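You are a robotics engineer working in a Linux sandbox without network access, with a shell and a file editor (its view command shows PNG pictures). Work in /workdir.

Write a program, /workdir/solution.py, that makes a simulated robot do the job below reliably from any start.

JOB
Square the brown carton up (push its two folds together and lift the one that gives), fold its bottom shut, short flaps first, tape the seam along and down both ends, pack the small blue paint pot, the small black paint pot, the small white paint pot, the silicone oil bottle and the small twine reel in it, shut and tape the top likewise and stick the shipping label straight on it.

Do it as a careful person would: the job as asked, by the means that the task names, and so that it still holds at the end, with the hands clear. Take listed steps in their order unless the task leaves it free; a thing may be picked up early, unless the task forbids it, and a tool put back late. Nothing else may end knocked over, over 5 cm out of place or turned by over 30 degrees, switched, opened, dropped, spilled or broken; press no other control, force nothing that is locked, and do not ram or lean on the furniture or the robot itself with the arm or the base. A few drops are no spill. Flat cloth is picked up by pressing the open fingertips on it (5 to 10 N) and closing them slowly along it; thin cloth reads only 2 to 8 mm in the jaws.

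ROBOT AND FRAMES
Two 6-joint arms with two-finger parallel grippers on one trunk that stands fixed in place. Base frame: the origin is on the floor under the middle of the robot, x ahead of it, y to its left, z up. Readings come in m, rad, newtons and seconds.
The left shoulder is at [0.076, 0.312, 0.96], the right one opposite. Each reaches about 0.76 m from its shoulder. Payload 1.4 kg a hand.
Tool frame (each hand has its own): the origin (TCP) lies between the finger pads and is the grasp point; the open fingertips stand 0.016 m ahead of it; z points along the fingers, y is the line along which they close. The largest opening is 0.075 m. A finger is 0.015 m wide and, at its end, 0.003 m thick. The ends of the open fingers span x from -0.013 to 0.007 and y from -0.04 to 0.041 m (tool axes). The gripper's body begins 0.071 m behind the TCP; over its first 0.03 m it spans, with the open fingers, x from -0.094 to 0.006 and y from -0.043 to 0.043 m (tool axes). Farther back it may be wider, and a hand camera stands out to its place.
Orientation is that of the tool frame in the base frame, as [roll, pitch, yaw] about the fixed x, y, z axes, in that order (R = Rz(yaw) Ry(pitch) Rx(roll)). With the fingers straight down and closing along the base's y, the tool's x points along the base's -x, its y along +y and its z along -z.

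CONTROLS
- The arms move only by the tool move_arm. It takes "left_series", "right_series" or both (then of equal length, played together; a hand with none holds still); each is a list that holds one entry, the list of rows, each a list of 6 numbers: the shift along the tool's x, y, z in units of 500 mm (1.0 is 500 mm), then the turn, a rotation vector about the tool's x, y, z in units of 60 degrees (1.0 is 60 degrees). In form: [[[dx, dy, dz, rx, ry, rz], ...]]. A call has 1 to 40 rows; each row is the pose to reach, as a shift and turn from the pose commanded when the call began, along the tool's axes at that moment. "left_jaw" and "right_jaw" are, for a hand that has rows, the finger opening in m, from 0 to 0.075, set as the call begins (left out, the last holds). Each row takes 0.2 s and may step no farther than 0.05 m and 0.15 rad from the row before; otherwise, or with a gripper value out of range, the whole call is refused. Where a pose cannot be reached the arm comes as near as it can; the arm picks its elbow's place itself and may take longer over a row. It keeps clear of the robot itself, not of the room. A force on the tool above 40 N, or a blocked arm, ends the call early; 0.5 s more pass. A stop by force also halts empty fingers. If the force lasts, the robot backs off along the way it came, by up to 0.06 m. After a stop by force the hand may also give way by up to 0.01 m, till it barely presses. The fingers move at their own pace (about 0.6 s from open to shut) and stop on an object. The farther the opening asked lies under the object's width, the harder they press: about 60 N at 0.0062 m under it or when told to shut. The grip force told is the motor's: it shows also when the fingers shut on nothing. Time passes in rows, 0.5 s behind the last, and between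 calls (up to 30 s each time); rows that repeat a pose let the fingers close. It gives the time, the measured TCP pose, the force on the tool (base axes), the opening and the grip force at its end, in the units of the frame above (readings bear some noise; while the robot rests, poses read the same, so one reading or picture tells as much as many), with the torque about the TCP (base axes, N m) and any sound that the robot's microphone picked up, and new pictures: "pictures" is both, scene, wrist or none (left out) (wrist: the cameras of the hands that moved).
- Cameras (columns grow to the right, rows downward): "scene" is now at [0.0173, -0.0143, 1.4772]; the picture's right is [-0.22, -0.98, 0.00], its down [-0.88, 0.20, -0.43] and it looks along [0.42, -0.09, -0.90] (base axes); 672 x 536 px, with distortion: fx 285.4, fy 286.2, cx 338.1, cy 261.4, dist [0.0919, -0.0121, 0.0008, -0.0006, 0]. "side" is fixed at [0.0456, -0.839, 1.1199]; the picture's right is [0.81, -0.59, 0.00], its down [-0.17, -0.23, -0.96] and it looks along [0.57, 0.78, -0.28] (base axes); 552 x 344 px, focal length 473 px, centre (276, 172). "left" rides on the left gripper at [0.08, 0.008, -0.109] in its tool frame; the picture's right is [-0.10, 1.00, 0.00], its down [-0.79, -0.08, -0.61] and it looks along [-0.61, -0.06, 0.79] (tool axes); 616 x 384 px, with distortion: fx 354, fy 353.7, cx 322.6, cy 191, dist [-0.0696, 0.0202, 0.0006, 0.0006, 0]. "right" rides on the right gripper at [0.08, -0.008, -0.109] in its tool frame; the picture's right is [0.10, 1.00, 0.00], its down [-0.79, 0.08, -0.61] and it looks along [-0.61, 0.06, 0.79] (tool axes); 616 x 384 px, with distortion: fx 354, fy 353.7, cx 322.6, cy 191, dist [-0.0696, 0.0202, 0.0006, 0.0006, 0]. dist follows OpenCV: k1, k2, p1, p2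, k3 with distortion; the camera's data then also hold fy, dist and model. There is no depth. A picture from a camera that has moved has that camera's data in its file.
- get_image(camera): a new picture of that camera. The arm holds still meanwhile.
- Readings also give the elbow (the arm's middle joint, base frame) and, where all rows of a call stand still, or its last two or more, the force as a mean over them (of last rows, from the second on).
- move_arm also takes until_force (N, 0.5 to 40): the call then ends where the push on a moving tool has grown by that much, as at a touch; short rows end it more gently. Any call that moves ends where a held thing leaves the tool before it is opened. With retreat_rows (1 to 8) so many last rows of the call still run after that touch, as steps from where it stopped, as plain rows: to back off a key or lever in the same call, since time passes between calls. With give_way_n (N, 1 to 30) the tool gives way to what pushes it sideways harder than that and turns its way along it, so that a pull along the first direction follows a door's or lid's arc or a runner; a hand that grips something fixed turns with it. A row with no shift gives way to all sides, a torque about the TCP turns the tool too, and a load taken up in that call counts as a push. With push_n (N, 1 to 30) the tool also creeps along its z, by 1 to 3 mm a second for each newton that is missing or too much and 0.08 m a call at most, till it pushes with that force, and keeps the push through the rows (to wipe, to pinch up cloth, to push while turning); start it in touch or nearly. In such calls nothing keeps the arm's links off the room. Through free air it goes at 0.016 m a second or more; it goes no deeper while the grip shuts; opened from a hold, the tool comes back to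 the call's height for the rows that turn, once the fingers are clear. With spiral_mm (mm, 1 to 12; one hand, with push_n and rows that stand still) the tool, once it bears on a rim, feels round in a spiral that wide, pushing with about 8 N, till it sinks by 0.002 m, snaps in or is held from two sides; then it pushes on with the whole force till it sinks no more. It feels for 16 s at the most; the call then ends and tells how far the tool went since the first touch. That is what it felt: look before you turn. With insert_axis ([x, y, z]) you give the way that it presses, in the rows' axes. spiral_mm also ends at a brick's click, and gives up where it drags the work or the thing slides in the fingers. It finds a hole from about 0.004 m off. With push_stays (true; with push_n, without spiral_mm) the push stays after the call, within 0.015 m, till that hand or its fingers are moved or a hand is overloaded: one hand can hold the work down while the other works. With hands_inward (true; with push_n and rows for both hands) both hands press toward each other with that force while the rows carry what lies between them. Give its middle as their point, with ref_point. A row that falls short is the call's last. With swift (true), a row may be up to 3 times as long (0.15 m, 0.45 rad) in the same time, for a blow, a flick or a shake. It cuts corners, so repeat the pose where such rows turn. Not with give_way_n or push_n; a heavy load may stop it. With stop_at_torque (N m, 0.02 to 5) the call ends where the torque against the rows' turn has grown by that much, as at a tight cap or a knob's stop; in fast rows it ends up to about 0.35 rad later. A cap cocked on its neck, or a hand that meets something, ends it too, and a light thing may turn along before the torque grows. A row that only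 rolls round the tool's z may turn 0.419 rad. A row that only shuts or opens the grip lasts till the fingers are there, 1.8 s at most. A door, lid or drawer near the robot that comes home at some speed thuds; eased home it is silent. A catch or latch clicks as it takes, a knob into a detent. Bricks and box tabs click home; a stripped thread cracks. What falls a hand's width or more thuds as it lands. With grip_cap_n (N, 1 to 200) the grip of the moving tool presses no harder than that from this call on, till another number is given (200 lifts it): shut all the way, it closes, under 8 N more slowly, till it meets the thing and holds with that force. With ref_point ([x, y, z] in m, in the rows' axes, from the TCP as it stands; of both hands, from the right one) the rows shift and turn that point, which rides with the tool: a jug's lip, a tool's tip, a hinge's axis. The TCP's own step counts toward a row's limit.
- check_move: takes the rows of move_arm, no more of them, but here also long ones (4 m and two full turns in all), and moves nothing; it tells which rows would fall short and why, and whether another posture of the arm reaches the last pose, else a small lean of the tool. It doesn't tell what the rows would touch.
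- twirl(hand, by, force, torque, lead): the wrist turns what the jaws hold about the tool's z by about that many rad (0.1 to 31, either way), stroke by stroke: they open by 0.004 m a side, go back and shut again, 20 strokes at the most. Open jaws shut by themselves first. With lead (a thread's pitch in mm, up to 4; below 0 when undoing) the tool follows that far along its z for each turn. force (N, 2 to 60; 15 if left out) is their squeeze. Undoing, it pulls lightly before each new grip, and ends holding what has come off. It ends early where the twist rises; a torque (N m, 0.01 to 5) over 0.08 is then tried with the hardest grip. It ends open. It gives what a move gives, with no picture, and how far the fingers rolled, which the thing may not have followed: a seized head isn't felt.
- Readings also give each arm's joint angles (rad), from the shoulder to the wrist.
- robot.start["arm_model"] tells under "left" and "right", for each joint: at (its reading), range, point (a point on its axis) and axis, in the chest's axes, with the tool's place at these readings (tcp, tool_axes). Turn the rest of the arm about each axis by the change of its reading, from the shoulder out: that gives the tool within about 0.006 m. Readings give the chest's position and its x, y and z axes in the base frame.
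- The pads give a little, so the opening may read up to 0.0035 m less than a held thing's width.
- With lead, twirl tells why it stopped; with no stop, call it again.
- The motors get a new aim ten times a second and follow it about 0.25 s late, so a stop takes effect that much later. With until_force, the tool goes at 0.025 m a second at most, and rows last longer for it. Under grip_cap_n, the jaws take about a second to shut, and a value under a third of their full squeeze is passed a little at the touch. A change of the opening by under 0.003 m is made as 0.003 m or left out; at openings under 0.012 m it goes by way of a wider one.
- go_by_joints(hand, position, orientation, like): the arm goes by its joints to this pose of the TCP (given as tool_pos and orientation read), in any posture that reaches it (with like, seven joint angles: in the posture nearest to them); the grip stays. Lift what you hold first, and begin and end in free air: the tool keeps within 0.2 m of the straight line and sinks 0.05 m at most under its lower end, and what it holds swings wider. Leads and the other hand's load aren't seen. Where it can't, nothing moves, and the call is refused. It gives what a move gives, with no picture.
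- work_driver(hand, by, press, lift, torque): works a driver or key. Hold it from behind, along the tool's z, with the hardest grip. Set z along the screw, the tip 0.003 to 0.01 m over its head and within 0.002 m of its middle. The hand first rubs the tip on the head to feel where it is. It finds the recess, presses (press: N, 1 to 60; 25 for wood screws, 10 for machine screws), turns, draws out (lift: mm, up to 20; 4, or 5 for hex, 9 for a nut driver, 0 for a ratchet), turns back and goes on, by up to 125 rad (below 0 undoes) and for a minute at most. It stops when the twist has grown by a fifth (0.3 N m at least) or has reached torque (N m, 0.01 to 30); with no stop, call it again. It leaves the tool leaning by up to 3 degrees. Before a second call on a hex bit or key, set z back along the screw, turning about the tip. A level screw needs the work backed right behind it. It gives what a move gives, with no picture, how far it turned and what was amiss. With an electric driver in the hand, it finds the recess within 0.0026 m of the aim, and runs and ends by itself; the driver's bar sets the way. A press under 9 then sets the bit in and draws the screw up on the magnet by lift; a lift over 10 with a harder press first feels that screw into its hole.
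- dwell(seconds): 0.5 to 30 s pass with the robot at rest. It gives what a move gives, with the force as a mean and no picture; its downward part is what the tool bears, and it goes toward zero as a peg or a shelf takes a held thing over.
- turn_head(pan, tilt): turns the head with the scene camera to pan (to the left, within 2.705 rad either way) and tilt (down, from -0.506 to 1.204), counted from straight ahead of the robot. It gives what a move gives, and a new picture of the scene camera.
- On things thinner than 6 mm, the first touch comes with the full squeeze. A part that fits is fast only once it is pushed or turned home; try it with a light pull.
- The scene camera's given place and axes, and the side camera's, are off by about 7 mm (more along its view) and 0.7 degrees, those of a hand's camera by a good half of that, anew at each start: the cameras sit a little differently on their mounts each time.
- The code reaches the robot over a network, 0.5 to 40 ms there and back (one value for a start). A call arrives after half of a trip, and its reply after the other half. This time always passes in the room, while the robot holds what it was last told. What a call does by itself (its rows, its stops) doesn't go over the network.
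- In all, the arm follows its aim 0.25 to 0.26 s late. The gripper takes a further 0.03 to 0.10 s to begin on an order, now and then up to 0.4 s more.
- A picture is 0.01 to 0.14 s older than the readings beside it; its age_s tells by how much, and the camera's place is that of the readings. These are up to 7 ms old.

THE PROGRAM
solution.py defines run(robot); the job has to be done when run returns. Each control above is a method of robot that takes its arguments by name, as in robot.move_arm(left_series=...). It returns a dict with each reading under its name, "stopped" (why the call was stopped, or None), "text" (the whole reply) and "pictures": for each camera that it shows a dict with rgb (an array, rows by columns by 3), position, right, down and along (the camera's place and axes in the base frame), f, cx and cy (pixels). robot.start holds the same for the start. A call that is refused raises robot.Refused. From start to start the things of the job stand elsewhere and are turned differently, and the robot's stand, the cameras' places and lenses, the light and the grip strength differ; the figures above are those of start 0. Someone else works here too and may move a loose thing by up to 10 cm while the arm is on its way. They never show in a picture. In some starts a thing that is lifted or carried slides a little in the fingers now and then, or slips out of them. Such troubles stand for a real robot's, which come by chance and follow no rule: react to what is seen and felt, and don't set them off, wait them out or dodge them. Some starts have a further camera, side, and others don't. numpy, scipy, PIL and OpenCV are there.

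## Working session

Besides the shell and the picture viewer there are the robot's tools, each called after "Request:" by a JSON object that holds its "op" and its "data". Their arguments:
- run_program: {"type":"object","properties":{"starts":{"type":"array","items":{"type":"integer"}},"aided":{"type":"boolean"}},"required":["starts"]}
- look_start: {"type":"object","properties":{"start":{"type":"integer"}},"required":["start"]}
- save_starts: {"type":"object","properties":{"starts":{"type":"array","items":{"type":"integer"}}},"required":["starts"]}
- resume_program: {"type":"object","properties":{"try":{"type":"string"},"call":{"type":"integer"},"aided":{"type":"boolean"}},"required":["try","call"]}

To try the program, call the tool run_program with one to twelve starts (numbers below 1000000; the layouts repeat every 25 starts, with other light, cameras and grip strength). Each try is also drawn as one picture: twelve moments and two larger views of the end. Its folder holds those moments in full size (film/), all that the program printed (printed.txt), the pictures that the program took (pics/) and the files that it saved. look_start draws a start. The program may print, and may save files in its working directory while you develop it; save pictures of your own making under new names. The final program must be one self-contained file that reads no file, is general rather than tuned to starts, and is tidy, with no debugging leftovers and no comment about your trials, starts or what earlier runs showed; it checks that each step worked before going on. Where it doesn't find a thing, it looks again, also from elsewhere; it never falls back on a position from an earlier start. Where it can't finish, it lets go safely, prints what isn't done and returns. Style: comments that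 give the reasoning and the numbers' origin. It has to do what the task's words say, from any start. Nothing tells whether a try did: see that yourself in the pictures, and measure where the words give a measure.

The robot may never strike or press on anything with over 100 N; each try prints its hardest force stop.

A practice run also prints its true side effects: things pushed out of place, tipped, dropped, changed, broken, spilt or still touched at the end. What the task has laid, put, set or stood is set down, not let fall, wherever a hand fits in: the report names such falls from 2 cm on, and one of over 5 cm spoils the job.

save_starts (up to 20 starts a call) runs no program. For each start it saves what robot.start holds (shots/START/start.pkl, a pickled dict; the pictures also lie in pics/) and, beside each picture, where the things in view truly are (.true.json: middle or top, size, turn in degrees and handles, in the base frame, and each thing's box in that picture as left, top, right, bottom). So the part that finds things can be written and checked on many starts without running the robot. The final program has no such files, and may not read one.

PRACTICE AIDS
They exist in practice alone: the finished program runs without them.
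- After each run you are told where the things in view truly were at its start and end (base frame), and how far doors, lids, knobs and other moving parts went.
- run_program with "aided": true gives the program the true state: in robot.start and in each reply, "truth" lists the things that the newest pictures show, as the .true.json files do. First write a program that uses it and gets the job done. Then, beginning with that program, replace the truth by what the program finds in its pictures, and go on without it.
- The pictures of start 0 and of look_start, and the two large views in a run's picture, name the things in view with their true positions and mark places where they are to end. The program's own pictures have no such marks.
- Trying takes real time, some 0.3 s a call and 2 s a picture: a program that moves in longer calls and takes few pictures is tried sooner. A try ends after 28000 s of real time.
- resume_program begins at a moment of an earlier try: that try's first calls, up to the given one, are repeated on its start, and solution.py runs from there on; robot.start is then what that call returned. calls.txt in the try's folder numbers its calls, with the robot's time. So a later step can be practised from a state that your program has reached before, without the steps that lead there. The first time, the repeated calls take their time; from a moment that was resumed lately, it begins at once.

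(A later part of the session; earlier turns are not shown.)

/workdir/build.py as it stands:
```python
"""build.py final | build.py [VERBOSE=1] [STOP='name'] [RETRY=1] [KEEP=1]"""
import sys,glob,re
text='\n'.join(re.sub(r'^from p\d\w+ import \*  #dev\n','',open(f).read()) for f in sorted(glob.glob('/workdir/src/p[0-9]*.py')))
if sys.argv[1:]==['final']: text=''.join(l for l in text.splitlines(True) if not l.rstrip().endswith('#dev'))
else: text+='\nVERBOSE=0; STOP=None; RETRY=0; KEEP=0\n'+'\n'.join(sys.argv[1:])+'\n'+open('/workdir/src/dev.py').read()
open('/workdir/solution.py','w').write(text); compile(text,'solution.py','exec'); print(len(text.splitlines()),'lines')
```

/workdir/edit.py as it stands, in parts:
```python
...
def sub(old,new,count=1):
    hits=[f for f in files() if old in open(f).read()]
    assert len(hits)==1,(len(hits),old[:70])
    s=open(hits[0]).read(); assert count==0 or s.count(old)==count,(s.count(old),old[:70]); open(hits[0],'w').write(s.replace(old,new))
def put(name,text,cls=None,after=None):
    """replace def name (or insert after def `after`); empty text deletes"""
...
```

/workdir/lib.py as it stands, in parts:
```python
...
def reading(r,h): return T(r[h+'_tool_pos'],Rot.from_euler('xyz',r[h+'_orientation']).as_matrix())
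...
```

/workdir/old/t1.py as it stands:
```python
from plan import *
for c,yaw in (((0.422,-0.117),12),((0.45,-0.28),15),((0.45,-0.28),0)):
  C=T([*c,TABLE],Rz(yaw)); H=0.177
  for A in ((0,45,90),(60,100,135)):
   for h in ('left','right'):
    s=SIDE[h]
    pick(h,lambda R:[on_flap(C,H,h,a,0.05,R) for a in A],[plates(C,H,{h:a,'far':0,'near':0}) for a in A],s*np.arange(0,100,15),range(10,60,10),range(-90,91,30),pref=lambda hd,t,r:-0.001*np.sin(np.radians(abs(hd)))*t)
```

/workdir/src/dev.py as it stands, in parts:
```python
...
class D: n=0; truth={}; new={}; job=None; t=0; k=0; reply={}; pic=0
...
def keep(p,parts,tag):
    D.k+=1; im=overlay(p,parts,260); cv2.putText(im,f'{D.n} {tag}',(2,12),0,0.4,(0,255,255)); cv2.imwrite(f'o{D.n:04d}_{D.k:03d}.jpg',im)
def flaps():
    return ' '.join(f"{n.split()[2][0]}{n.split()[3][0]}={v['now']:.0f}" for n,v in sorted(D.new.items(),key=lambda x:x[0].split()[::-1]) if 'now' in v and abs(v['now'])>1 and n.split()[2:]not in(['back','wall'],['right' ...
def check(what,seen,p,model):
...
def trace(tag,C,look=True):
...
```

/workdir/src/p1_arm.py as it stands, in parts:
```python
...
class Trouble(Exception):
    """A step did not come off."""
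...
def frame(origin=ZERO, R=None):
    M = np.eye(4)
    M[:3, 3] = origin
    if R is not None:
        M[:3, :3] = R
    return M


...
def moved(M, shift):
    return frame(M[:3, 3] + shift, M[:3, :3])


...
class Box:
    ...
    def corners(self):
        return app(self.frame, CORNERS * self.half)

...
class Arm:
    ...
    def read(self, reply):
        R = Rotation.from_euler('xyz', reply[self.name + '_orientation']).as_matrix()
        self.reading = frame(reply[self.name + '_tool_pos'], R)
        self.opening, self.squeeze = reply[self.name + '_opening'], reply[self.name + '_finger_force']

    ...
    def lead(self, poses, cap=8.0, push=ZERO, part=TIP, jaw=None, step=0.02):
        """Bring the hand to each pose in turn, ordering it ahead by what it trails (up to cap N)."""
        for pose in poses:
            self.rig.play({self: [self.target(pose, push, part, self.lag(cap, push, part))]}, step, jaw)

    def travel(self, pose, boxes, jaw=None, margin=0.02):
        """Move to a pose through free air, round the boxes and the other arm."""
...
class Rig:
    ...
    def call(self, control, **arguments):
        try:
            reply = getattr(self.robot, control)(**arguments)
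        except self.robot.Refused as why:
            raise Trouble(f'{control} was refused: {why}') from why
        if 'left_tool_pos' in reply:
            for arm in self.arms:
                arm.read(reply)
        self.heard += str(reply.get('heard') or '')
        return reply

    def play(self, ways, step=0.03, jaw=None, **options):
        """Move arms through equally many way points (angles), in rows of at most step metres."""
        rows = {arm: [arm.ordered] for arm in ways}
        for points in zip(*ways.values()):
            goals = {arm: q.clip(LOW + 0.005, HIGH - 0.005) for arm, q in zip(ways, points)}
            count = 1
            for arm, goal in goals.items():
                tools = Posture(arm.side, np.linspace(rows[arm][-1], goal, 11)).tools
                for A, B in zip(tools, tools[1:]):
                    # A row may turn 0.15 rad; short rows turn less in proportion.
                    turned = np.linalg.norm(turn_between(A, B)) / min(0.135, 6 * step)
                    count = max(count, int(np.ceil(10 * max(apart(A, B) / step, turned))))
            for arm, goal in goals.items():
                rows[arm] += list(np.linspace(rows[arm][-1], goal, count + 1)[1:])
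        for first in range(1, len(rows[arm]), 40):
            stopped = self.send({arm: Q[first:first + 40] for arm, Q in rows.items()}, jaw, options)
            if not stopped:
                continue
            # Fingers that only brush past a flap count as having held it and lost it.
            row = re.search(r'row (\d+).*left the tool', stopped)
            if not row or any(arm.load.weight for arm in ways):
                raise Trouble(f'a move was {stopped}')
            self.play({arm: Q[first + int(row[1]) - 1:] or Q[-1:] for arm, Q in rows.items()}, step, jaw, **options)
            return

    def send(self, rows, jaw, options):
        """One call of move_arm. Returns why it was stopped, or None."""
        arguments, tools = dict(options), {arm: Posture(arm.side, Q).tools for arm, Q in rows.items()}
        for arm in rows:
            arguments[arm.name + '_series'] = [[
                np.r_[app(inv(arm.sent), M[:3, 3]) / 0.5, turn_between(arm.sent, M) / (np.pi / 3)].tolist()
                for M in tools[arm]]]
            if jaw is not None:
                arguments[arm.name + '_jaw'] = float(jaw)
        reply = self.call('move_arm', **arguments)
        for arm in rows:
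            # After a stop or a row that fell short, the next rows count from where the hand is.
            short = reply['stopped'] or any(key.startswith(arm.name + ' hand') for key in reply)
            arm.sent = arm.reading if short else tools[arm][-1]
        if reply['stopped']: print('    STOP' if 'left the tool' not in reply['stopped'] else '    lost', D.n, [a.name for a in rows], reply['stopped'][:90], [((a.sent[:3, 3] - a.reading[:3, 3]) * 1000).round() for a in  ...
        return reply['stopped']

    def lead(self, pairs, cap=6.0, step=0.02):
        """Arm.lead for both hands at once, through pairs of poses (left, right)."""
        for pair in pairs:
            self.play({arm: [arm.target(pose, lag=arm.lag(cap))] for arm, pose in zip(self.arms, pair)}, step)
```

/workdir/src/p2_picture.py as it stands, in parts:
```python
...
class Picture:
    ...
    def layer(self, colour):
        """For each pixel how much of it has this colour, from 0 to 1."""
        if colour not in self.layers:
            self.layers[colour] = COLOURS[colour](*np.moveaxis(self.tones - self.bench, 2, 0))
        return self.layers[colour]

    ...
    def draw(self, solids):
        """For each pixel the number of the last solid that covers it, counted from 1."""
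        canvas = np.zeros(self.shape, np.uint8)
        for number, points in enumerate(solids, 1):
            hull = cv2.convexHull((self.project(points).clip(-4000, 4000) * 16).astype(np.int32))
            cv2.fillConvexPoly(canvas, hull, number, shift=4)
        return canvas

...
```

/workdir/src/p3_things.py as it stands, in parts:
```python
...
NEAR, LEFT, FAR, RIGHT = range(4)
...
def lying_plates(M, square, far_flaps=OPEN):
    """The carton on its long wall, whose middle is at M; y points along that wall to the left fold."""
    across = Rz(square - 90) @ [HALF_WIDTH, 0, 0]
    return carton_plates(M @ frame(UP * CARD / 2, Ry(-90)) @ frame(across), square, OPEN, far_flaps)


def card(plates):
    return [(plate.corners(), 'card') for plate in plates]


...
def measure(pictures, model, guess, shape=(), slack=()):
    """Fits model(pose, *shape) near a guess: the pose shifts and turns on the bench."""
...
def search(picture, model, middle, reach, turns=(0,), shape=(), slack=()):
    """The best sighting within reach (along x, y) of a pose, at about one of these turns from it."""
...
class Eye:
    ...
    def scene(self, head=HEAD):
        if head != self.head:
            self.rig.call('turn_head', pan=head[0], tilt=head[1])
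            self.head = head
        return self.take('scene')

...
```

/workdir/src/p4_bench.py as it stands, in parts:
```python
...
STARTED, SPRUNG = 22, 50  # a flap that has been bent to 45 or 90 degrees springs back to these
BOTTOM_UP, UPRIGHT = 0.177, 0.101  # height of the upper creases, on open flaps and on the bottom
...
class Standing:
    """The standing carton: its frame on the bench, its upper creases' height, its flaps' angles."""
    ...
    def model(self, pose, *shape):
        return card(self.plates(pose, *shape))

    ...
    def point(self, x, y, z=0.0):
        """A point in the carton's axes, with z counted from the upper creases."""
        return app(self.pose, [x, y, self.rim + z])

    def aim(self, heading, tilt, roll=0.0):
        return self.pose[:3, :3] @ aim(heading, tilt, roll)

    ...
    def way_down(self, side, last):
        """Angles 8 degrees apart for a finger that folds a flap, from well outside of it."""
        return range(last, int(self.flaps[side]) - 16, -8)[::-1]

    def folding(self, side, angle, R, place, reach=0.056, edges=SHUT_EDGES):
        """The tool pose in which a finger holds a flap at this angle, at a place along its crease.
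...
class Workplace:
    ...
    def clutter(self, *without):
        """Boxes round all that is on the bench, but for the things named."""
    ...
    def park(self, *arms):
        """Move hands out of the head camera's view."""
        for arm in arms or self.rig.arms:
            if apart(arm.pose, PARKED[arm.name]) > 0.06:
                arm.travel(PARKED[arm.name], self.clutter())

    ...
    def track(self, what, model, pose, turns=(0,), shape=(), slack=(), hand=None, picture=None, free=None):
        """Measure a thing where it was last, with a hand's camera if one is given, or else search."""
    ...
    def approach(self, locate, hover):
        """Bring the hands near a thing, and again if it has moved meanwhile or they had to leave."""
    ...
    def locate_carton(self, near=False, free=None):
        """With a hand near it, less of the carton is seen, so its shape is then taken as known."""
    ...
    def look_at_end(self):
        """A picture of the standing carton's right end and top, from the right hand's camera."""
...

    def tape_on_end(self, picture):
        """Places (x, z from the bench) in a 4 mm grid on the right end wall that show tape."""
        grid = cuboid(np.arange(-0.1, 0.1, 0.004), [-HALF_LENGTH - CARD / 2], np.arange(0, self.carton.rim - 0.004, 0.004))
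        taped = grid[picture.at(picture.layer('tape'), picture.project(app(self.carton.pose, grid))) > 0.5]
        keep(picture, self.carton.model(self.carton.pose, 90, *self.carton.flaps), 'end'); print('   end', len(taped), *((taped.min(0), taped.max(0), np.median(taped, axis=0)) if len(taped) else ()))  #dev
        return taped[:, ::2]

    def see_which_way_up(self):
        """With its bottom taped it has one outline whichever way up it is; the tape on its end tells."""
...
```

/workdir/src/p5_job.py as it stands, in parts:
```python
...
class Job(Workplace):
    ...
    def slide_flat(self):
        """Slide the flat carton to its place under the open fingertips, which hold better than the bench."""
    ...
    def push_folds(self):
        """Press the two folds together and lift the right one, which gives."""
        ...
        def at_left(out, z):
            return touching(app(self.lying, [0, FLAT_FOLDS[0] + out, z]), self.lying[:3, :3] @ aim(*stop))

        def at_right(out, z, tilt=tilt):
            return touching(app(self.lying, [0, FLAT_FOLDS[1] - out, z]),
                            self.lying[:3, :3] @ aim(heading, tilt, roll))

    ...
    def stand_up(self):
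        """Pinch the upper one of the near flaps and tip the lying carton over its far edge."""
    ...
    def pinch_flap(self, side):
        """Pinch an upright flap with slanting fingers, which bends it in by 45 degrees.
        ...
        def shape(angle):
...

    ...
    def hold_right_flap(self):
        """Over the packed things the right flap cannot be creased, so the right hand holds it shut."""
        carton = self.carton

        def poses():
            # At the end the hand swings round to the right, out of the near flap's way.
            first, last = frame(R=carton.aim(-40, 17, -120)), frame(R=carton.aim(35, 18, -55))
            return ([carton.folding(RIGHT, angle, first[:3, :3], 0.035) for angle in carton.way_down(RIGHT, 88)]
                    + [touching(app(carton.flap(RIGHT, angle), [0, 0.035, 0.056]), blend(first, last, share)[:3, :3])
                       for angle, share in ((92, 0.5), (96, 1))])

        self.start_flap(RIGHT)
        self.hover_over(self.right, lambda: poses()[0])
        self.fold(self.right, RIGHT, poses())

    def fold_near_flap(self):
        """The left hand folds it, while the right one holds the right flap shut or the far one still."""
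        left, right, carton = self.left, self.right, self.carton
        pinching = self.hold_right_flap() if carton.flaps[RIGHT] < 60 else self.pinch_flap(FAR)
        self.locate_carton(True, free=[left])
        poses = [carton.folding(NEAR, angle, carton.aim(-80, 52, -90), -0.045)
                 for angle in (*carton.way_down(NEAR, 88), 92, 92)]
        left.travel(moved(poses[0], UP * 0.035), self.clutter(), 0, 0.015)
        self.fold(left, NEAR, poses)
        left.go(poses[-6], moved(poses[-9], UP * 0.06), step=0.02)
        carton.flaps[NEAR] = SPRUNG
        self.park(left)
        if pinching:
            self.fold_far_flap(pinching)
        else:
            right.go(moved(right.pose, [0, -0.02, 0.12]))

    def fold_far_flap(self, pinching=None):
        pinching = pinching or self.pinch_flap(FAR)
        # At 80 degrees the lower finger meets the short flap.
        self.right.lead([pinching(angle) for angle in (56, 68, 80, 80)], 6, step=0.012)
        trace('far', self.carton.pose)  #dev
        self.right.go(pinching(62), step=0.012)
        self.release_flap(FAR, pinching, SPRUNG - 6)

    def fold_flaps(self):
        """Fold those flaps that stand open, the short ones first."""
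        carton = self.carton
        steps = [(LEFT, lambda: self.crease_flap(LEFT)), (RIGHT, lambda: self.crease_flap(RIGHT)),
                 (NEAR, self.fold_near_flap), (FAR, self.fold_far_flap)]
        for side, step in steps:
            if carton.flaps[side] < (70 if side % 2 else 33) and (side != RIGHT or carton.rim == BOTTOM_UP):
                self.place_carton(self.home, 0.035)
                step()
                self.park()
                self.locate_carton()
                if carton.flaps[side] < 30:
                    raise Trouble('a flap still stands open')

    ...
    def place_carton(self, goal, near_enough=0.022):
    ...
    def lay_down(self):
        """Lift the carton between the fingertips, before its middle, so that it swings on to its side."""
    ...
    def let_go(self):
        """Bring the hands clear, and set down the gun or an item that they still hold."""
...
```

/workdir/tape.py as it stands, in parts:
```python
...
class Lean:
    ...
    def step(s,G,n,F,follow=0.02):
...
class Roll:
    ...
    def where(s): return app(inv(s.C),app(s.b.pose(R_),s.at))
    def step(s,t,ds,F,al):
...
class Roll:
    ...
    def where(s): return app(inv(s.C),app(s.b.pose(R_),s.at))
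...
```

Request:
{"op": "run_program", "data": {"starts": [0], "aided": true}}

```text
start 0: the program ran to its end; ended at 12 s after 5 calls; force stops 0; side effects: none; picture: runs/098_start0/film.png
truly, at the start (base frame, m): brown carton middle [0.503, -0.131, 0.742], turned -96.0 degrees; small blue paint pot middle [0.487, 0.254, 0.776], turned -89.0 degrees; brown carton inside top [0.459, -0.126, 0.821], turned -96.0 degrees; small black paint pot middle [0.499, 0.177, 0.776], turned -81.0 degrees; small white paint pot middle [0.512, 0.1, 0.776], turned -73.0 degrees; silicone oil bottle middle [0.413, 0.209, 0.783], turned -81.0 degrees; small twine reel middle [0.428, 0.12, 0.772], turned 99.0 degrees; shipping label middle [0.621, 0.033, 0.815], turned -87.0 degrees; brown carton left bottom flap middle [0.42, -0.095, 0.748], turned to 0.0 degrees (shut 90.0, open 0.0); brown carton front bottom flap middle [0.414, -0.122, 0.742], turned to 0.0 degrees (shut 90.0, open 0.0); brown carton back bottom flap middle [0.397, -0.276, 0.751], turned to 0.0 degrees (shut 90.0, open 0.0); brown carton left wall middle [0.506, -0.104, 0.748], turned to 2.0 degrees (shut 90.0, open 0.0); brown carton right bottom flap middle [0.398, -0.303, 0.744], turned to -0.0 degrees (shut 90.0, open 0.0); brown carton back wall middle [0.487, -0.285, 0.751], turned to 178.0 degrees (shut 90.0, open 0.0); brown carton right wall middle [0.484, -0.313, 0.744], turned to 2.0 degrees (shut 90.0, open 0.0); brown carton left top flap middle [0.592, -0.113, 0.748], turned to 0.0 degrees (shut 90.0, open 0.0)
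truly, at the end (base frame, m): brown carton middle [0.503, -0.131, 0.742], turned -96.0 degrees; small blue paint pot middle [0.487, 0.254, 0.776], turned -89.0 degrees; brown carton inside top [0.459, -0.126, 0.821], turned -96.0 degrees; small black paint pot middle [0.499, 0.177, 0.776], turned -81.0 degrees; small white paint pot middle [0.512, 0.1, 0.776], turned -73.0 degrees; silicone oil bottle middle [0.413, 0.209, 0.783], turned -81.0 degrees; small twine reel middle [0.428, 0.12, 0.772], turned 99.0 degrees; shipping label middle [0.621, 0.033, 0.815], turned -87.0 degrees; brown carton front bottom flap middle [0.414, -0.122, 0.742], turned to 0.0 degrees (shut 90.0, open 0.0); brown carton left bottom flap middle [0.42, -0.095, 0.748], turned to 0.0 degrees (shut 90.0, open 0.0); brown carton back bottom flap middle [0.397, -0.276, 0.751], turned to 0.0 degrees (shut 90.0, open 0.0); brown carton left wall middle [0.506, -0.104, 0.748], turned to 2.0 degrees (shut 90.0, open 0.0); brown carton right bottom flap middle [0.398, -0.303, 0.744], turned to -0.0 degrees (shut 90.0, open 0.0); brown carton back wall middle [0.487, -0.285, 0.751], turned to 178.0 degrees (shut 90.0, open 0.0); brown carton right wall middle [0.484, -0.313, 0.744], turned to 2.0 degrees (shut 90.0, open 0.0); brown carton left top flap middle [0.592, -0.113, 0.748], turned to 0.0 degrees (shut 90.0, open 0.0)
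truly, parts that move: brown carton left bottom flap turns from 90 (shut) to 0 (open) degrees: 0 at the start, 0 to 0 on the way, 0 at the end; brown carton front bottom flap turns from 90 (shut) to 0 (open) degrees: 0 at the start, 0 to 0 on the way, 0 at the end; brown carton back bottom flap turns from 90 (shut) to 0 (open) degrees: 0 at the start, 0 to 0 on the way, 0 at the end; brown carton left wall turns from 90 (shut) to 0 (open) degrees: 2 at the start, 2 to 2 on the way, 2 at the end; brown carton right bottom flap turns from 90 (shut) to 0 (open) degrees: -0 at the start, -0 to -0 on the way, -0 at the end; brown carton back wall turns from 90 (shut) to 0 (open) degrees: 178 at the start, 178 to 178 on the way, 178 at the end; brown carton right wall turns from 90 (shut) to 0 (open) degrees: 2 at the start, 2 to 2 on the way, 2 at the end; brown carton left top flap turns from 90 (shut) to 0 (open) degrees: 0 at the start, 0 to 0 on the way, 0 at the end
r None [0.254 0.47  0.979] [0. 0. 0.] [ 0.312 -0.11   0.724] [-1. -0.  7.]
l None [0.349 0.47  0.8  ] [-2. -1. -0.] [ 0.312 -0.11   0.723] [-2. -0.  6.]
ls None [0.353 0.472 0.712] [-1.  0.  2.] [ 0.311 -0.11   0.723] [-2. -0.  6.]
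time: 9.2
left_tool_pos: [0.3529, 0.4722, 0.7118]
left_orientation: [3.138, -0.005, 3.138]
left_ft_force: [-0.8, 0.1, 1.9]
left_wrist_torque: [0.01, -0.01, -0.02]
left_opening: 0.0
left_finger_force: 45.3
left_joint angles: [-0.471, 0.815, 0.0, 1.845, 0.485, 1.576, -0.473]
left_elbow: [0.249, 0.3961, 1.1409]
right_tool_pos: [0.3113, -0.1101, 0.7232]
right_orientation: [3.128, -0.011, -3.136]
right_ft_force: [-1.6, -0.5, 6.4]
right_wrist_torque: [-0.04, -0.25, 0.05]
right_opening: 0.0
right_finge
d None [0.353 0.472 0.712] [-1. -1.  1.] [ 0.311 -0.11   0.723] [-2.  0.  5.]
r0 None [0.353 0.472 0.712] [0. 1. 0.] [ 0.311 -0.11   0.723] [-1. -0.  5.]
```

```bash
cd /workdir; cat > solution.py <<'EOF'
import numpy as np
def run(robot):
    def show(t,r): print(t,r['stopped'],np.round(r['left_tool_pos'],3),np.round(r['left_ft_force']),np.round(r['right_tool_pos'],3),np.round(r['right_ft_force']))
    def go(v,n): return [[[*(np.array(v)*(i+1)/n/0.5),0,0,0] for i in range(n)]]
    robot.move_arm(right_series=go([-0.17,-0.05,0.15],8),right_jaw=0,left_series=go([-0.2,-0.05,0.18],8),left_jaw=0)
    show('r',robot.move_arm(right_series=go([0,0,0.12],10)))
    r=robot.move_arm(left_series=go([0,0,0.09],10),until_force=4); show('ls',r)
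    show('d',robot.dwell(seconds=1))
    show('r0',robot.move_arm(right_series=go([0,0,-0.03],3)))
EOF
```

```text
(no output)
```

Request:
{"op": "run_program", "data": {"starts": [0], "aided": true}}

```text
start 0: the program ran to its end; ended at 12 s after 5 calls; force stops 0; side effects: none; picture: runs/099_start0/film.png
truly, at the start (base frame, m): brown carton middle [0.503, -0.131, 0.742], turned -96.0 degrees; small blue paint pot middle [0.487, 0.254, 0.776], turned -89.0 degrees; brown carton inside top [0.459, -0.126, 0.821], turned -96.0 degrees; small black paint pot middle [0.499, 0.177, 0.776], turned -81.0 degrees; small white paint pot middle [0.512, 0.1, 0.776], turned -73.0 degrees; silicone oil bottle middle [0.413, 0.209, 0.783], turned -81.0 degrees; small twine reel middle [0.428, 0.12, 0.772], turned 99.0 degrees; shipping label middle [0.621, 0.033, 0.815], turned -87.0 degrees; brown carton left bottom flap middle [0.42, -0.095, 0.748], turned to 0.0 degrees (shut 90.0, open 0.0); brown carton front bottom flap middle [0.414, -0.122, 0.742], turned to 0.0 degrees (shut 90.0, open 0.0); brown carton back bottom flap middle [0.397, -0.276, 0.751], turned to 0.0 degrees (shut 90.0, open 0.0); brown carton left wall middle [0.506, -0.104, 0.748], turned to 2.0 degrees (shut 90.0, open 0.0); brown carton right bottom flap middle [0.398, -0.303, 0.744], turned to -0.0 degrees (shut 90.0, open 0.0); brown carton back wall middle [0.487, -0.285, 0.751], turned to 178.0 degrees (shut 90.0, open 0.0); brown carton right wall middle [0.484, -0.313, 0.744], turned to 2.0 degrees (shut 90.0, open 0.0); brown carton left top flap middle [0.592, -0.113, 0.748], turned to 0.0 degrees (shut 90.0, open 0.0)
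truly, at the end (base frame, m): brown carton middle [0.503, -0.131, 0.742], turned -96.0 degrees; small blue paint pot middle [0.487, 0.254, 0.776], turned -89.0 degrees; brown carton inside top [0.459, -0.126, 0.821], turned -96.0 degrees; small black paint pot middle [0.499, 0.177, 0.776], turned -81.0 degrees; small white paint pot middle [0.512, 0.1, 0.776], turned -73.0 degrees; silicone oil bottle middle [0.413, 0.209, 0.783], turned -81.0 degrees; small twine reel middle [0.428, 0.12, 0.772], turned 99.0 degrees; shipping label middle [0.621, 0.033, 0.815], turned -87.0 degrees; brown carton left wall middle [0.506, -0.104, 0.748], turned to 2.0 degrees (shut 90.0, open 0.0); brown carton front bottom flap middle [0.414, -0.122, 0.742], turned to 0.1 degrees (shut 90.0, open 0.0); brown carton left bottom flap middle [0.42, -0.094, 0.748], turned to 0.0 degrees (shut 90.0, open 0.0); brown carton front top flap middle [0.593, -0.14, 0.742], turned to 0.0 degrees (shut 90.0, open 0.0); brown carton back wall middle [0.487, -0.285, 0.751], turned to 178.0 degrees (shut 90.0, open 0.0); brown carton left top flap middle [0.592, -0.113, 0.748], turned to 0.0 degrees (shut 90.0, open 0.0); brown carton back bottom flap middle [0.397, -0.276, 0.751], turned to 0.0 degrees (shut 90.0, open 0.0); brown carton right wall middle [0.484, -0.313, 0.744], turned to 2.0 degrees (shut 90.0, open 0.0)
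truly, parts that move: brown carton left bottom flap turns from 90 (shut) to 0 (open) degrees: 0 at the start, 0 to 0 on the way, 0 at the end; brown carton front bottom flap turns from 90 (shut) to 0 (open) degrees: 0 at the start, 0 to 0.1 on the way, 0.1 at the end; brown carton back bottom flap turns from 90 (shut) to 0 (open) degrees: 0 at the start, 0 to 0 on the way, 0 at the end; brown carton left wall turns from 90 (shut) to 0 (open) degrees: 2 at the start, 2 to 2 on the way, 2 at the end; brown carton right bottom flap turns from 90 (shut) to 0 (open) degrees: -0 at the start, -0 to -0 on the way, -0 at the end; brown carton back wall turns from 90 (shut) to 0 (open) degrees: 178 at the start, 178 to 178 on the way, 178 at the end; brown carton right wall turns from 90 (shut) to 0 (open) degrees: 2 at the start, 2 to 2 on the way, 2 at the end; brown carton left top flap turns from 90 (shut) to 0 (open) degrees: 0 at the start, 0 to 0 on the way, 0 at the end
r None [0.45  0.422 0.801] [-2.  0.  0.] [ 0.485 -0.158  0.765] [-3. -2. 19.]
ls stopped in row 10 (left hand): the force on the tool changed by as much as was asked; the commanded pose now lies on the row's line, as far along as the tool got [0.454 0.427 0.719] [-0.  0.  0.] [ 0.483 -0.159  0.769] [0. 1. 0.]
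d None [0.454 0.427 0.719] [-0.  1.  0.] [ 0.485 -0.158  0.769] [0. 0. 0.]
r0 None [0.454 0.427 0.719] [0. 0. 0.] [ 0.479 -0.16   0.785] [ 0. -0. -1.]
```

```bash
cd /workdir; cat > /tmp/e.py <<'EOF'
from edit import *
sub("""        for first in range(1, len(rows[arm]), 40):
            stopped = self.send(""","""        idle = {arm: [arm.ordered] for arm in self.arms if arm not in ways}
        for first in range(1, len(rows[arm]), 40):
            stopped = self.send(""")
sub("""                raise Trouble(f'a move was {stopped}')
""","""                raise Trouble(f'a move was {stopped}')
            if idle:
                self.play(idle)
""")
sub("""        for arm in rows:
            # After a stop or a row that fell short, the next rows count from where the hand is.
            short = reply['stopped'] or any(key.startswith(arm.name + ' hand') for key in reply)
            arm.sent = arm.reading if short else tools[arm][-1]
""","""        for arm in self.arms:
            # After a row that fell short, or a stop of either arm, rows count from where the hand is.
            if reply['stopped'] or any(key.startswith(arm.name + ' hand') for key in reply):
                arm.sent = arm.reading
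            elif arm in rows:
                arm.sent = tools[arm][-1]
""")
sub(""", reply['stopped'][:90], [((a.sent[:3, 3] - a.reading[:3, 3]) * 1000).round() for a in self.arms])  #dev""",""", reply['stopped'][:90] if 'left the tool' not in reply['stopped'] else '')  #dev""")
put('fold','''
    def fold(self, arm, side, poses_of):
        """Push a flap down through poses that lie 8 degrees apart, and hold it there."""
        carton, poses = self.carton, poses_of()
        arm.lead([moved(poses[0], UP * 0.012), *poses[:-7]], 10)
        trace('half', carton.pose)  #dev
        # Up to here the push is mostly sideways, and the carton may have slid by 15 mm.
        carton.flaps[side] = max(carton.flaps[side], 30)
        self.locate_carton(True, free=[])
        arm.lead(poses_of()[-7:-5], 10)
        trace('more', carton.pose)  #dev
        arm.lead(poses_of()[-5:], 15)
        trace('down', carton.pose)  #dev
        if app(arm.pose, TIP)[2] > carton.point(0, 0, 0.017)[2]:
            raise Trouble('a flap does not go down')
        carton.flaps[side] = 90
''')
sub("""        self.fold(self.right, RIGHT, poses())""","""        self.fold(self.right, RIGHT, poses)""")
put('fold_near_flap','''
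    def fold_near_flap(self):
        """The left hand folds it, while the right one holds the right flap shut or the far one still."""
        left, right, carton = self.left, self.right, self.carton

        def poses():
            return [carton.folding(NEAR, angle, carton.aim(-80, 52, -90), -0.045)
                    for angle in (*carton.way_down(NEAR, 88), 96, 100)]

        pinching = self.hold_right_flap() if carton.flaps[RIGHT] < 60 else self.pinch_flap(FAR)
        self.locate_carton(True, free=[left])
        way = poses()
        left.travel(moved(way[0], UP * 0.035), self.clutter(), 0, 0.015)
        self.fold(left, NEAR, poses)
        left.go(way[-6], moved(way[-9], UP * 0.06), step=0.02)
        carton.flaps[NEAR] = SPRUNG
        self.park(left)
        if pinching:
            self.locate_carton(True, free=[left])
            self.fold_far_flap(pinching)
        else:
            right.go(moved(right.pose, [0, -0.02, 0.12]))
''')
sub("""                self.place_carton(self.home, 0.035)
                step()
""","""                # Till a short flap braces it, the carton shears when it is squeezed.
                self.place_carton(self.home, 0.035 if carton.rim == UPRIGHT or side != LEFT else 0.08)
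                step()
""")
sub("""            if carton.flaps[side] < (70 if side % 2 else 33) and""","""            if carton.flaps[side] < (70 if side % 2 else 36) and""")
put('see_flaps','''
    def see_flaps(self):
        """From above, a half-raised long flap hides in the carton's outline; from the end it shows."""
        carton = self.carton
        self.locate_carton()
        pictures = [self.eye.scene(), self.look_at_end()]

        def agreement(side, angle):
            plates = carton.plates(carton.pose, carton.square, *np.where(np.arange(4) == side, angle, carton.flaps))
            drawn = [picture.draw([plate.corners() for plate in plates]) > 0 for picture in pictures]
            # Of angles that the pictures cannot tell apart, the one that was expected wins.
            return sum((picture.layer('card') - 0.5)[mask & ~picture.hidden].sum()
                       for picture, mask in zip(pictures, drawn)) - abs(angle - carton.flaps[side])

        for side in (NEAR, FAR, LEFT, RIGHT, NEAR, FAR):
            carton.flaps[side] = max([carton.flaps[side], *range(0, 91, 6)], key=lambda angle: agreement(side, angle))
        print('   flaps', carton.flaps.round(), flaps()); [keep(p, carton.model(carton.pose, carton.square, *carton.flaps), 'flaps') for p in pictures]  #dev
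''',after='tape_on_end')
EOF
PYTHONPATH=. python /tmp/e.py; grep -n "def look_at_end" -A10 src/p4_bench.py | head -3; cat t0.py; cat t1.py
```

```text
203:    def look_at_end(self):
204-        """A picture of the standing carton's right end and top, from the right hand's camera."""
205-        arm, carton = self.right, self.carton
import sys,pickle,numpy as np,glob
S={'__name__':'sol'}; exec(compile(open('/workdir/solution.py').read(),'solution.py','exec'),S); globals().update({k:v for k,v in S.items() if k[0]!='_'}); unpack_=S['unpack_']
class Fake:
    class Refused(Exception): pass
    start=pickle.load(open('/workdir/shots/0/start.pkl','rb'))
def load(f):
    j=Job(Fake); c=pickle.load(open(glob.glob('/workdir/runs/'+f)[0],'rb'))
    for o,s in zip(parts_(j),c['state']): o.__dict__.update(unpack_(s))
    D.job=j; return j
exec(open('t0.py').read())
def sees(pat,what):
    for f in sorted(glob.glob('/workdir/runs/'+pat)):
        d,w,M,shape,t=pickle.load(open(f,'rb'))
        if what in w:
            p=object.__new__(Picture); p.__dict__.update(d); yield f.split('runs/')[1],p,M,shape,t
def montage(I,cols):
    while len(I)%cols: I.append(I[0]*0)
    cv2.imwrite('v/m.png',np.vstack([np.hstack(I[i:i+cols]) for i in range(0,len(I),cols)]))Traceback (most recent call last):
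  File "/tmp/e.py", line 23, in <module>
    put('fold','''
    ~~~^^^^^^^^^^^
        def fold(self, arm, side, poses_of):
        ^^^^^^^^^^^^^^^^^^^^^^^^^^^^^^^^^^^^
    ...<13 lines>...
            carton.flaps[side] = 90
            ^^^^^^^^^^^^^^^^^^^^^^^
    ''')
    ^^^^
  File "/workdir/edit.py", line 19, in put
    assert len(hits)==1,(name,len(hits))
           ^^^^^^^^^^^^
AssertionError: ('fold', 0)
```

```bash
cd /workdir; sed -i 's/^    hits=\[\]$/    hits=[]; text=text.lstrip("\\n")/' edit.py; python - <<'EOF'
s=open('/tmp/e.py').read()
i=s.index("put('fold','''")
s='from edit import *\n'+s[i:]
s=s.replace("""        pinching = self.hold_right_flap() if carton.flaps[RIGHT] < 60 else self.pinch_flap(FAR)
""","""        holding, pinching = carton.flaps[RIGHT] < 60, None
        if holding:
            self.hold_right_flap()
        elif carton.flaps[FAR] < FOLDED:
            pinching = self.pinch_flap(FAR)
""").replace("""        else:
            right.go(moved(right.pose, [0, -0.02, 0.12]))""","""        elif holding:
            right.go(moved(right.pose, [0, -0.02, 0.12]))""").replace("(70 if side % 2 else 36)","(70 if side % 2 else FOLDED)")
s+='''
sub("""STARTED, SPRUNG = 22, 50  # a flap that has been bent to 45 or 90 degrees springs back to these
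""","""STARTED, SPRUNG = 22, 50  # a flap that has been bent to 45 or 90 degrees springs back to these
FOLDED = 36  # from this angle on, the open fingers of one hand reach both long flaps from above
""")
put('attempt',\'\'\'
    def attempt(self, name, step):
        """Each step begins by looking at how things are, so it can simply be done again."""
        for again in range(TRIES):
            try:
                if again:
                    self.take_stock()
                step()
                return True
            except Trouble as why:
                print(f'Could not {name}: {why}.')
                print('FAILED', D.n, [f'{f.name}:{f.lineno}' for f in traceback.extract_tb(why.__traceback__)][1:])  #dev
                if not RETRY: return False  #dev
                self.let_go()
        return False
\'\'\')
put('take_stock',\'\'\'
    def take_stock(self):
        """After a mishap the carton may stand or lie in another way than is thought."""
        if self.edge is None:
            return
        self.park()
        if self.turning:
            self.see_which_way_up()
        elif self.carton is None:
            self.see_open_carton()
        if self.carton is not None:
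            self.see_flaps()
\'\'\',after='let_go')
put('see_open_carton',\'\'\'
    def see_open_carton(self):
        """While all its flaps are open it may lie, flat or squared to any degree, or stand."""
        picture, standing = self.eye.scene(), Standing(self.lying, BOTTOM_UP, 85.0)
        lying = max((search(picture, self.lying_model, self.lying, (0.14, 0.14), range(-30, 31, 15), [square], [8])
                     for square in (2, 25, 50, 75, 100)), key=lambda seen: seen.merit)
        upright = search(picture, standing.model, self.lying @ frame([0.05, -HALF_WIDTH, 0]) @ frame([0, HALF_WIDTH, 0]),
                         (0.16, 0.14), range(-30, 31, 15), [85, *OPEN], [8] * 5)
        check('carton', lying, picture, self.lying_model); print('   upright', round(upright.merit, 2), round(lying.merit, 2))  #dev
        if not (lying.sure or upright.sure):
            raise Trouble('the carton is not to be seen')
        if upright.merit > lying.merit:
            self.carton, standing.pose, standing.square = standing, upright.pose, upright.shape[0]
        else:
            self.lying, self.square = lying.pose, max(lying.shape[0], 2)
\'\'\'.replace(" @ frame([0.05, -HALF_WIDTH, 0]) @ frame([0, HALF_WIDTH, 0])"," @ frame([0.05, 0, 0])"),after='see_which_way_up')
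put('locate_lying',\'\'\'
    def lying_model(self, pose, square):
        return card(lying_plates(pose, square, self.far_flaps))

    def locate_lying(self, near=False):
        seen = self.track('carton', self.lying_model, self.lying, range(-30, 31, 10), [self.square],
                          [0.1 if self.square < 10 else 8])
        self.lying, self.square = seen.pose, seen.shape[0]
        return self.lying
\'\'\')
sub("""    return max((measure([picture], model, pose, shape, slack) for _, pose in found[:3]),
               key=lambda seen: seen.score + 0.5 * seen.share)""","""    return max((measure([picture], model, pose, shape, slack) for _, pose in found[:3]), key=lambda seen: seen.merit)""")
sub("""        self.doubt, self.share, self.score = doubt, share, score
""","""        self.doubt, self.share, self.score, self.merit = doubt, share, score, score + 0.5 * share
""")
sub("""        self.flat_goal = self.home = self.in_hand = self.taken_at = None
""","""        self.flat_goal = self.home = self.in_hand = self.taken_at = None
        self.turning = False  # while the carton is being turned over
""")
put('turn_over',\'\'\'
    def turn_over(self):
        self.far_flaps, self.turning = SHUT, True
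        if self.carton is not None and self.carton.rim == BOTTOM_UP:
            self.lay_down()
            self.see_which_way_up()
        if self.carton is None:
            self.stand_up()
            self.see_which_way_up()
        if self.carton is None or self.carton.rim != UPRIGHT:
            raise Trouble('the carton has not come upright')
        self.turning = False
\'\'\')
put('square_up',\'\'\'
    def square_up(self):
        if self.carton is not None or self.square > 68:
            return
        if self.square < 10:
            self.slide_flat()
        self.push_folds()
        self.square = 80.0
        self.park()
        self.locate_lying()
        if self.square < 68:
            raise Trouble('the carton is not square')

    def set_up(self):
        self.square_up()
        if self.carton is None:
            self.stand_up()
\'\'\')
sub("('stand it up', self.stand_up)","('stand it up', self.set_up)")
sub("""            right.travel(at_right(0.017, 0.045), self.clutter(), 0.008, 0.015)

        self.approach(self.locate_lying, hover)
        self.rig.lead([(at_left(0.011, z), at_right(0.017, z)) for z in (0.025, 0.008, -0.002)])
        inward = self.lying[:3, 1]
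        # The squeeze gives the friction that lifts the fold; as the wall rises it is eased off.
        for squeeze, *place in ((4, 0, 0.15, tilt), (12, 0, 0.15, tilt), (12, 12, 0.15, tilt), (6, 20, 0.15, tilt),
                                (3, 40, 0.147, tilt), (1, 65, 0.14, 40), (1, 90, 0.13, 35), (1, 105, 0.12, 35)):
""","""            right.travel(at_right(0.017, 0.045), self.clutter(), 0.008, 0.015)

        self.approach(self.locate_lying, hover)
        self.rig.lead([(at_left(0.011, z), at_right(0.017, z)) for z in (0.025, 0.008, -0.002)])
        inward = self.lying[:3, 1]
        # The squeeze gives the friction that lifts the fold; as the wall rises it is eased off.
        way = ((4, 0, 0.15, tilt), (12, 0, 0.15, tilt), (12, 12, 0.15, tilt), (6, 20, 0.15, tilt),
               (3, 40, 0.147, tilt), (1, 65, 0.14, 40), (1, 90, 0.13, 35), (1, 105, 0.12, 35))
        for squeeze, *place in way[0 if self.square < 18 else 3:]:
""")
'''
open('/tmp/e.py','w').write(s)
EOF
PYTHONPATH=. python /tmp/e.py && python build.py VERBOSE=1 RETRY=1
```

```text
2425 lines
```

Request:
{"op": "run_program", "data": {"starts": [26,32,29,30], "aided": true}}

```text
start 26: the program ran to its end; ended at 722 s after 459 calls; force stops 0; side effects: none; picture: runs/100_start26/film.png
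truly, at the start (base frame, m): brown carton middle [0.472, -0.127, 0.742], turned -75.0 degrees; small blue paint pot middle [0.417, 0.078, 0.776], turned 94.0 degrees; brown carton inside top [0.429, -0.139, 0.821], turned -75.0 degrees; small black paint pot middle [0.401, 0.154, 0.776], turned 102.0 degrees; small white paint pot middle [0.385, 0.231, 0.776], turned 110.0 degrees; silicone oil bottle middle [0.488, 0.127, 0.783], turned 102.0 degrees; small twine reel middle [0.47, 0.215, 0.772], turned -78.0 degrees; shipping label middle [0.646, 0.106, 0.815], turned -100.0 degrees; brown carton left bottom flap middle [0.382, -0.123, 0.748], turned to 0.0 degrees (shut 90.0, open 0.0); brown carton front bottom flap middle [0.385, -0.151, 0.742], turned to 0.0 degrees (shut 90.0, open 0.0); brown carton left wall middle [0.465, -0.101, 0.748], turned to 2.0 degrees (shut 90.0, open 0.0); brown carton back bottom flap middle [0.425, -0.3, 0.751], turned to 0.0 degrees (shut 90.0, open 0.0); brown carton left top flap middle [0.549, -0.078, 0.748], turned to 0.0 degrees (shut 90.0, open 0.0); brown carton front top flap middle [0.559, -0.104, 0.742], turned to 0.0 degrees (shut 90.0, open 0.0); brown carton right bottom flap middle [0.436, -0.326, 0.744], turned to -0.0 degrees (shut 90.0, open 0.0); brown carton back wall middle [0.512, -0.277, 0.751], turned to 178.0 degrees (shut 90.0, open 0.0)
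truly, at the end (base frame, m): brown carton middle [0.394, -0.222, 0.869], turned -83.0 degrees; small blue paint pot middle [0.417, 0.078, 0.776], turned 94.0 degrees; brown carton inside top [0.473, -0.213, 0.914], turned -83.0 degrees; small black paint pot middle [0.401, 0.154, 0.776], turned 102.0 degrees; small white paint pot middle [0.385, 0.231, 0.776], turned 110.0 degrees; silicone oil bottle middle [0.488, 0.127, 0.783], turned 102.0 degrees; small twine reel middle [0.47, 0.215, 0.772], turned -78.0 degrees; shipping label middle [0.646, 0.106, 0.815], turned -100.0 degrees
truly, parts that move: brown carton left bottom flap turns from 90 (shut) to 0 (open) degrees: 0 at the start, 0 to 169.2 on the way, 95.1 at the end; brown carton front bottom flap turns from 90 (shut) to 0 (open) degrees: 0 at the start, -5.2 to 90.4 on the way, 90.4 at the end; brown carton left wall turns from 90 (shut) to 0 (open) degrees: 2 at the start, 2 to 109.3 on the way, 87.5 at the end; brown carton back bottom flap turns from 90 (shut) to 0 (open) degrees: 0 at the start, -25.5 to 90.5 on the way, 90.3 at the end; brown carton left top flap turns from 90 (shut) to 0 (open) degrees: 0 at the start, 0 to 0 on the way, 0 at the end; brown carton front top flap turns from 90 (shut) to 0 (open) degrees: 0 at the start, -0.8 to 2.2 on the way, 0.7 at the end; brown carton right bottom flap turns from 90 (shut) to 0 (open) degrees: -0 at the start, -0 to 172 on the way, 98.2 at the end; brown carton back wall turns from 90 (shut) to 0 (open) degrees: 178 at the start, 45 to 178 on the way, 92.5 at the end

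start 32: the program ran to its end; ended at 761 s after 460 calls; force stops 0; side effects: none; picture: runs/100_start32/film.png
truly, at the start (base frame, m): brown carton middle [0.468, -0.215, 0.742], turned -77.0 degrees; small blue paint pot middle [0.349, 0.062, 0.776], turned 68.0 degrees; brown carton inside top [0.425, -0.226, 0.821], turned -77.0 degrees; small black paint pot middle [0.367, 0.138, 0.776], turned 76.0 degrees; small white paint pot middle [0.386, 0.214, 0.776], turned 84.0 degrees; silicone oil bottle middle [0.434, 0.075, 0.783], turned 76.0 degrees; small twine reel middle [0.456, 0.163, 0.772], turned -104.0 degrees; shipping label middle [0.608, 0.004, 0.815], turned -94.0 degrees; brown carton left bottom flap middle [0.378, -0.208, 0.748], turned to 0.0 degrees (shut 90.0, open 0.0); brown carton front bottom flap middle [0.381, -0.236, 0.742], turned to 0.0 degrees (shut 90.0, open 0.0); brown carton left wall middle [0.462, -0.189, 0.748], turned to 2.0 degrees (shut 90.0, open 0.0); brown carton back bottom flap middle [0.416, -0.387, 0.751], turned to 0.0 degrees (shut 90.0, open 0.0); brown carton left top flap middle [0.546, -0.169, 0.748], turned to 0.0 degrees (shut 90.0, open 0.0); brown carton front top flap middle [0.556, -0.195, 0.742], turned to 0.0 degrees (shut 90.0, open 0.0); brown carton right bottom flap middle [0.426, -0.413, 0.744], turned to -0.0 degrees (shut 90.0, open 0.0); brown carton back wall middle [0.504, -0.366, 0.751], turned to 178.0 degrees (shut 90.0, open 0.0)
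truly, at the end (base frame, m): brown carton middle [0.308, -0.177, 0.848], turned -20.0 degrees; small blue paint pot middle [0.349, 0.062, 0.776], turned 68.0 degrees; brown carton inside top [0.366, -0.247, 0.852], turned -20.0 degrees; small black paint pot middle [0.367, 0.138, 0.776], turned 76.0 degrees; small white paint pot middle [0.386, 0.214, 0.776], turned 84.0 degrees; silicone oil bottle middle [0.434, 0.075, 0.783], turned 76.0 degrees; small twine reel middle [0.456, 0.163, 0.772], turned -104.0 degrees; shipping label middle [0.608, 0.004, 0.815], turned -94.0 degrees; red tape gun middle [0.338, -0.752, 0.769], turned -1.0 degrees
truly, parts that move: brown carton left bottom flap turns from 90 (shut) to 0 (open) degrees: 0 at the start, 0 to 171.9 on the way, 97.3 at the end; brown carton front bottom flap turns from 90 (shut) to 0 (open) degrees: 0 at the start, -4.3 to 91.2 on the way, 52.3 at the end; brown carton left wall turns from 90 (shut) to 0 (open) degrees: 2 at the start, 2 to 124.2 on the way, 87.5 at the end; brown carton back bottom flap turns from 90 (shut) to 0 (open) degrees: 0 at the start, -24.1 to 47.1 on the way, 24.9 at the end; brown carton left top flap turns from 90 (shut) to 0 (open) degrees: 0 at the start, 0 to 15.9 on the way, 3.6 at the end; brown carton front top flap turns from 90 (shut) to 0 (open) degrees: 0 at the start, -27.9 to 2.2 on the way, -12.5 at the end; brown carton right bottom flap turns from 90 (shut) to 0 (open) degrees: -0 at the start, -0.5 to 170.5 on the way, 97.6 at the end; brown carton back wall turns from 90 (shut) to 0 (open) degrees: 178 at the start, 45 to 178 on the way, 92.5 at the end

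start 29: the program ran to its end; ended at 690 s after 419 calls; force stops 0; side effects: none; picture: runs/100_start29/film.png
truly, at the start (base frame, m): brown carton middle [0.463, -0.193, 0.742], turned -63.0 degrees; small blue paint pot middle [0.445, 0.183, 0.776], turned -81.0 degrees; brown carton inside top [0.423, -0.214, 0.821], turned -63.0 degrees; small black paint pot middle [0.468, 0.108, 0.776], turned -73.0 degrees; small white paint pot middle [0.492, 0.034, 0.776], turned -65.0 degrees; silicone oil bottle middle [0.379, 0.127, 0.783], turned -73.0 degrees; small twine reel middle [0.405, 0.041, 0.772], turned 107.0 degrees; shipping label middle [0.613, 0.08, 0.815], turned -84.0 degrees; brown carton left bottom flap middle [0.373, -0.209, 0.748], turned to 0.0 degrees (shut 90.0, open 0.0); brown carton front bottom flap middle [0.383, -0.235, 0.742], turned to 0.0 degrees (shut 90.0, open 0.0); brown carton left wall middle [0.45, -0.169, 0.748], turned to 2.0 degrees (shut 90.0, open 0.0); brown carton left top flap middle [0.526, -0.129, 0.748], turned to 0.0 degrees (shut 90.0, open 0.0); brown carton back bottom flap middle [0.454, -0.372, 0.751], turned to 0.0 degrees (shut 90.0, open 0.0); brown carton front top flap middle [0.543, -0.152, 0.742], turned to 0.0 degrees (shut 90.0, open 0.0); brown carton back wall middle [0.534, -0.331, 0.751], turned to 178.0 degrees (shut 90.0, open 0.0); brown carton right bottom flap middle [0.47, -0.395, 0.744], turned to -0.0 degrees (shut 90.0, open 0.0)
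truly, at the end (base frame, m): brown carton middle [0.348, -0.148, 0.849], turned -59.0 degrees; small blue paint pot middle [0.445, 0.184, 0.776], turned -81.0 degrees; brown carton inside top [0.427, -0.192, 0.848], turned -59.0 degrees; small black paint pot middle [0.468, 0.109, 0.776], turned -73.0 degrees; small white paint pot middle [0.418, -0.052, 0.762], turned 104.0 degrees; silicone oil bottle middle [0.378, 0.128, 0.783], turned -73.0 degrees; small twine reel middle [0.397, 0.05, 0.772], turned 108.0 degrees; shipping label middle [0.613, 0.08, 0.815], turned -84.0 degrees; red tape gun middle [0.341, -0.718, 0.769], turned 1.0 degrees
truly, parts that move: brown carton left bottom flap turns from 90 (shut) to 0 (open) degrees: 0 at the start, 0 to 171.2 on the way, 95 at the end; brown carton front bottom flap turns from 90 (shut) to 0 (open) degrees: 0 at the start, -0.8 to 91 on the way, 52.9 at the end; brown carton left wall turns from 90 (shut) to 0 (open) degrees: 2 at the start, 2 to 135 on the way, 89.6 at the end; brown carton left top flap turns from 90 (shut) to 0 (open) degrees: 0 at the start, 0 to 1.3 on the way, 1.3 at the end; brown carton back bottom flap turns from 90 (shut) to 0 (open) degrees: 0 at the start, -12.1 to 51.7 on the way, 27.7 at the end; brown carton front top flap turns from 90 (shut) to 0 (open) degrees: 0 at the start, -6 to 1.5 on the way, -1.2 at the end; brown carton back wall turns from 90 (shut) to 0 (open) degrees: 178 at the start, 45 to 178 on the way, 90.4 at the end; brown carton right bottom flap turns from 90 (shut) to 0 (open) degrees: -0 at the start, -0 to 168.8 on the way, 95.9 at the end

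start 30: the program ran to its end; ended at 1093 s after 707 calls; force stops 0; side effects: none; picture: runs/100_start30/film.png
truly, at the start (base frame, m): brown carton middle [0.443, -0.266, 0.742], turned -87.0 degrees; small blue paint pot middle [0.355, 0.064, 0.776], turned 73.0 degrees; brown carton inside top [0.398, -0.268, 0.821], turned -87.0 degrees; small black paint pot middle [0.368, 0.141, 0.776], turned 81.0 degrees; small white paint pot middle [0.381, 0.218, 0.776], turned 89.0 degrees; silicone oil bottle middle [0.44, 0.084, 0.783], turned 81.0 degrees; small twine reel middle [0.454, 0.173, 0.772], turned -99.0 degrees; shipping label middle [0.616, 0.057, 0.815], turned -97.0 degrees; brown carton left bottom flap middle [0.355, -0.243, 0.748], turned to 0.0 degrees (shut 90.0, open 0.0); brown carton front bottom flap middle [0.353, -0.271, 0.742], turned to 0.0 degrees (shut 90.0, open 0.0); brown carton left wall middle [0.441, -0.238, 0.748], turned to 2.0 degrees (shut 90.0, open 0.0); brown carton left top flap middle [0.527, -0.233, 0.748], turned to 0.0 degrees (shut 90.0, open 0.0); brown carton front top flap middle [0.533, -0.261, 0.742], turned to 0.0 degrees (shut 90.0, open 0.0); brown carton back bottom flap middle [0.362, -0.426, 0.751], turned to 0.0 degrees (shut 90.0, open 0.0); brown carton back wall middle [0.452, -0.421, 0.751], turned to 178.0 degrees (shut 90.0, open 0.0); brown carton right bottom flap middle [0.367, -0.453, 0.744], turned to -0.0 degrees (shut 90.0, open 0.0)
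truly, at the end (base frame, m): brown carton middle [0.556, -0.215, 0.869], turned 91.0 degrees; small blue paint pot middle [0.355, 0.064, 0.776], turned 73.0 degrees; brown carton inside top [0.477, -0.217, 0.914], turned 91.0 degrees; small black paint pot middle [0.368, 0.141, 0.776], turned 81.0 degrees; small white paint pot middle [0.381, 0.218, 0.776], turned 89.0 degrees; silicone oil bottle middle [0.44, 0.084, 0.783], turned 81.0 degrees; small twine reel middle [0.454, 0.173, 0.772], turned -99.0 degrees; shipping label middle [0.616, 0.057, 0.815], turned -97.0 degrees; red tape gun middle [0.343, -0.739, 0.769], turned 3.0 degrees
truly, parts that move: brown carton left bottom flap turns from 90 (shut) to 0 (open) degrees: 0 at the start, 0 to 172 on the way, 97.3 at the end; brown carton front bottom flap turns from 90 (shut) to 0 (open) degrees: 0 at the start, -10.1 to 90.5 on the way, 90.3 at the end; brown carton left wall turns from 90 (shut) to 0 (open) degrees: 2 at the start, 2 to 135 on the way, 87.5 at the end; brown carton left top flap turns from 90 (shut) to 0 (open) degrees: 0 at the start, 0 to 0.7 on the way, 0.4 at the end; brown carton front top flap turns from 90 (shut) to 0 (open) degrees: 0 at the start, -0.7 to 2.3 on the way, 0.6 at the end; brown carton back bottom flap turns from 90 (shut) to 0 (open) degrees: 0 at the start, -17.5 to 90.5 on the way, 90.5 at the end; brown carton back wall turns from 90 (shut) to 0 (open) degrees: 178 at the start, 45 to 178 on the way, 92.5 at the end; brown carton right bottom flap turns from 90 (shut) to 0 (open) degrees: -0 at the start, -0 to 172 on the way, 97.9 at the end
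```

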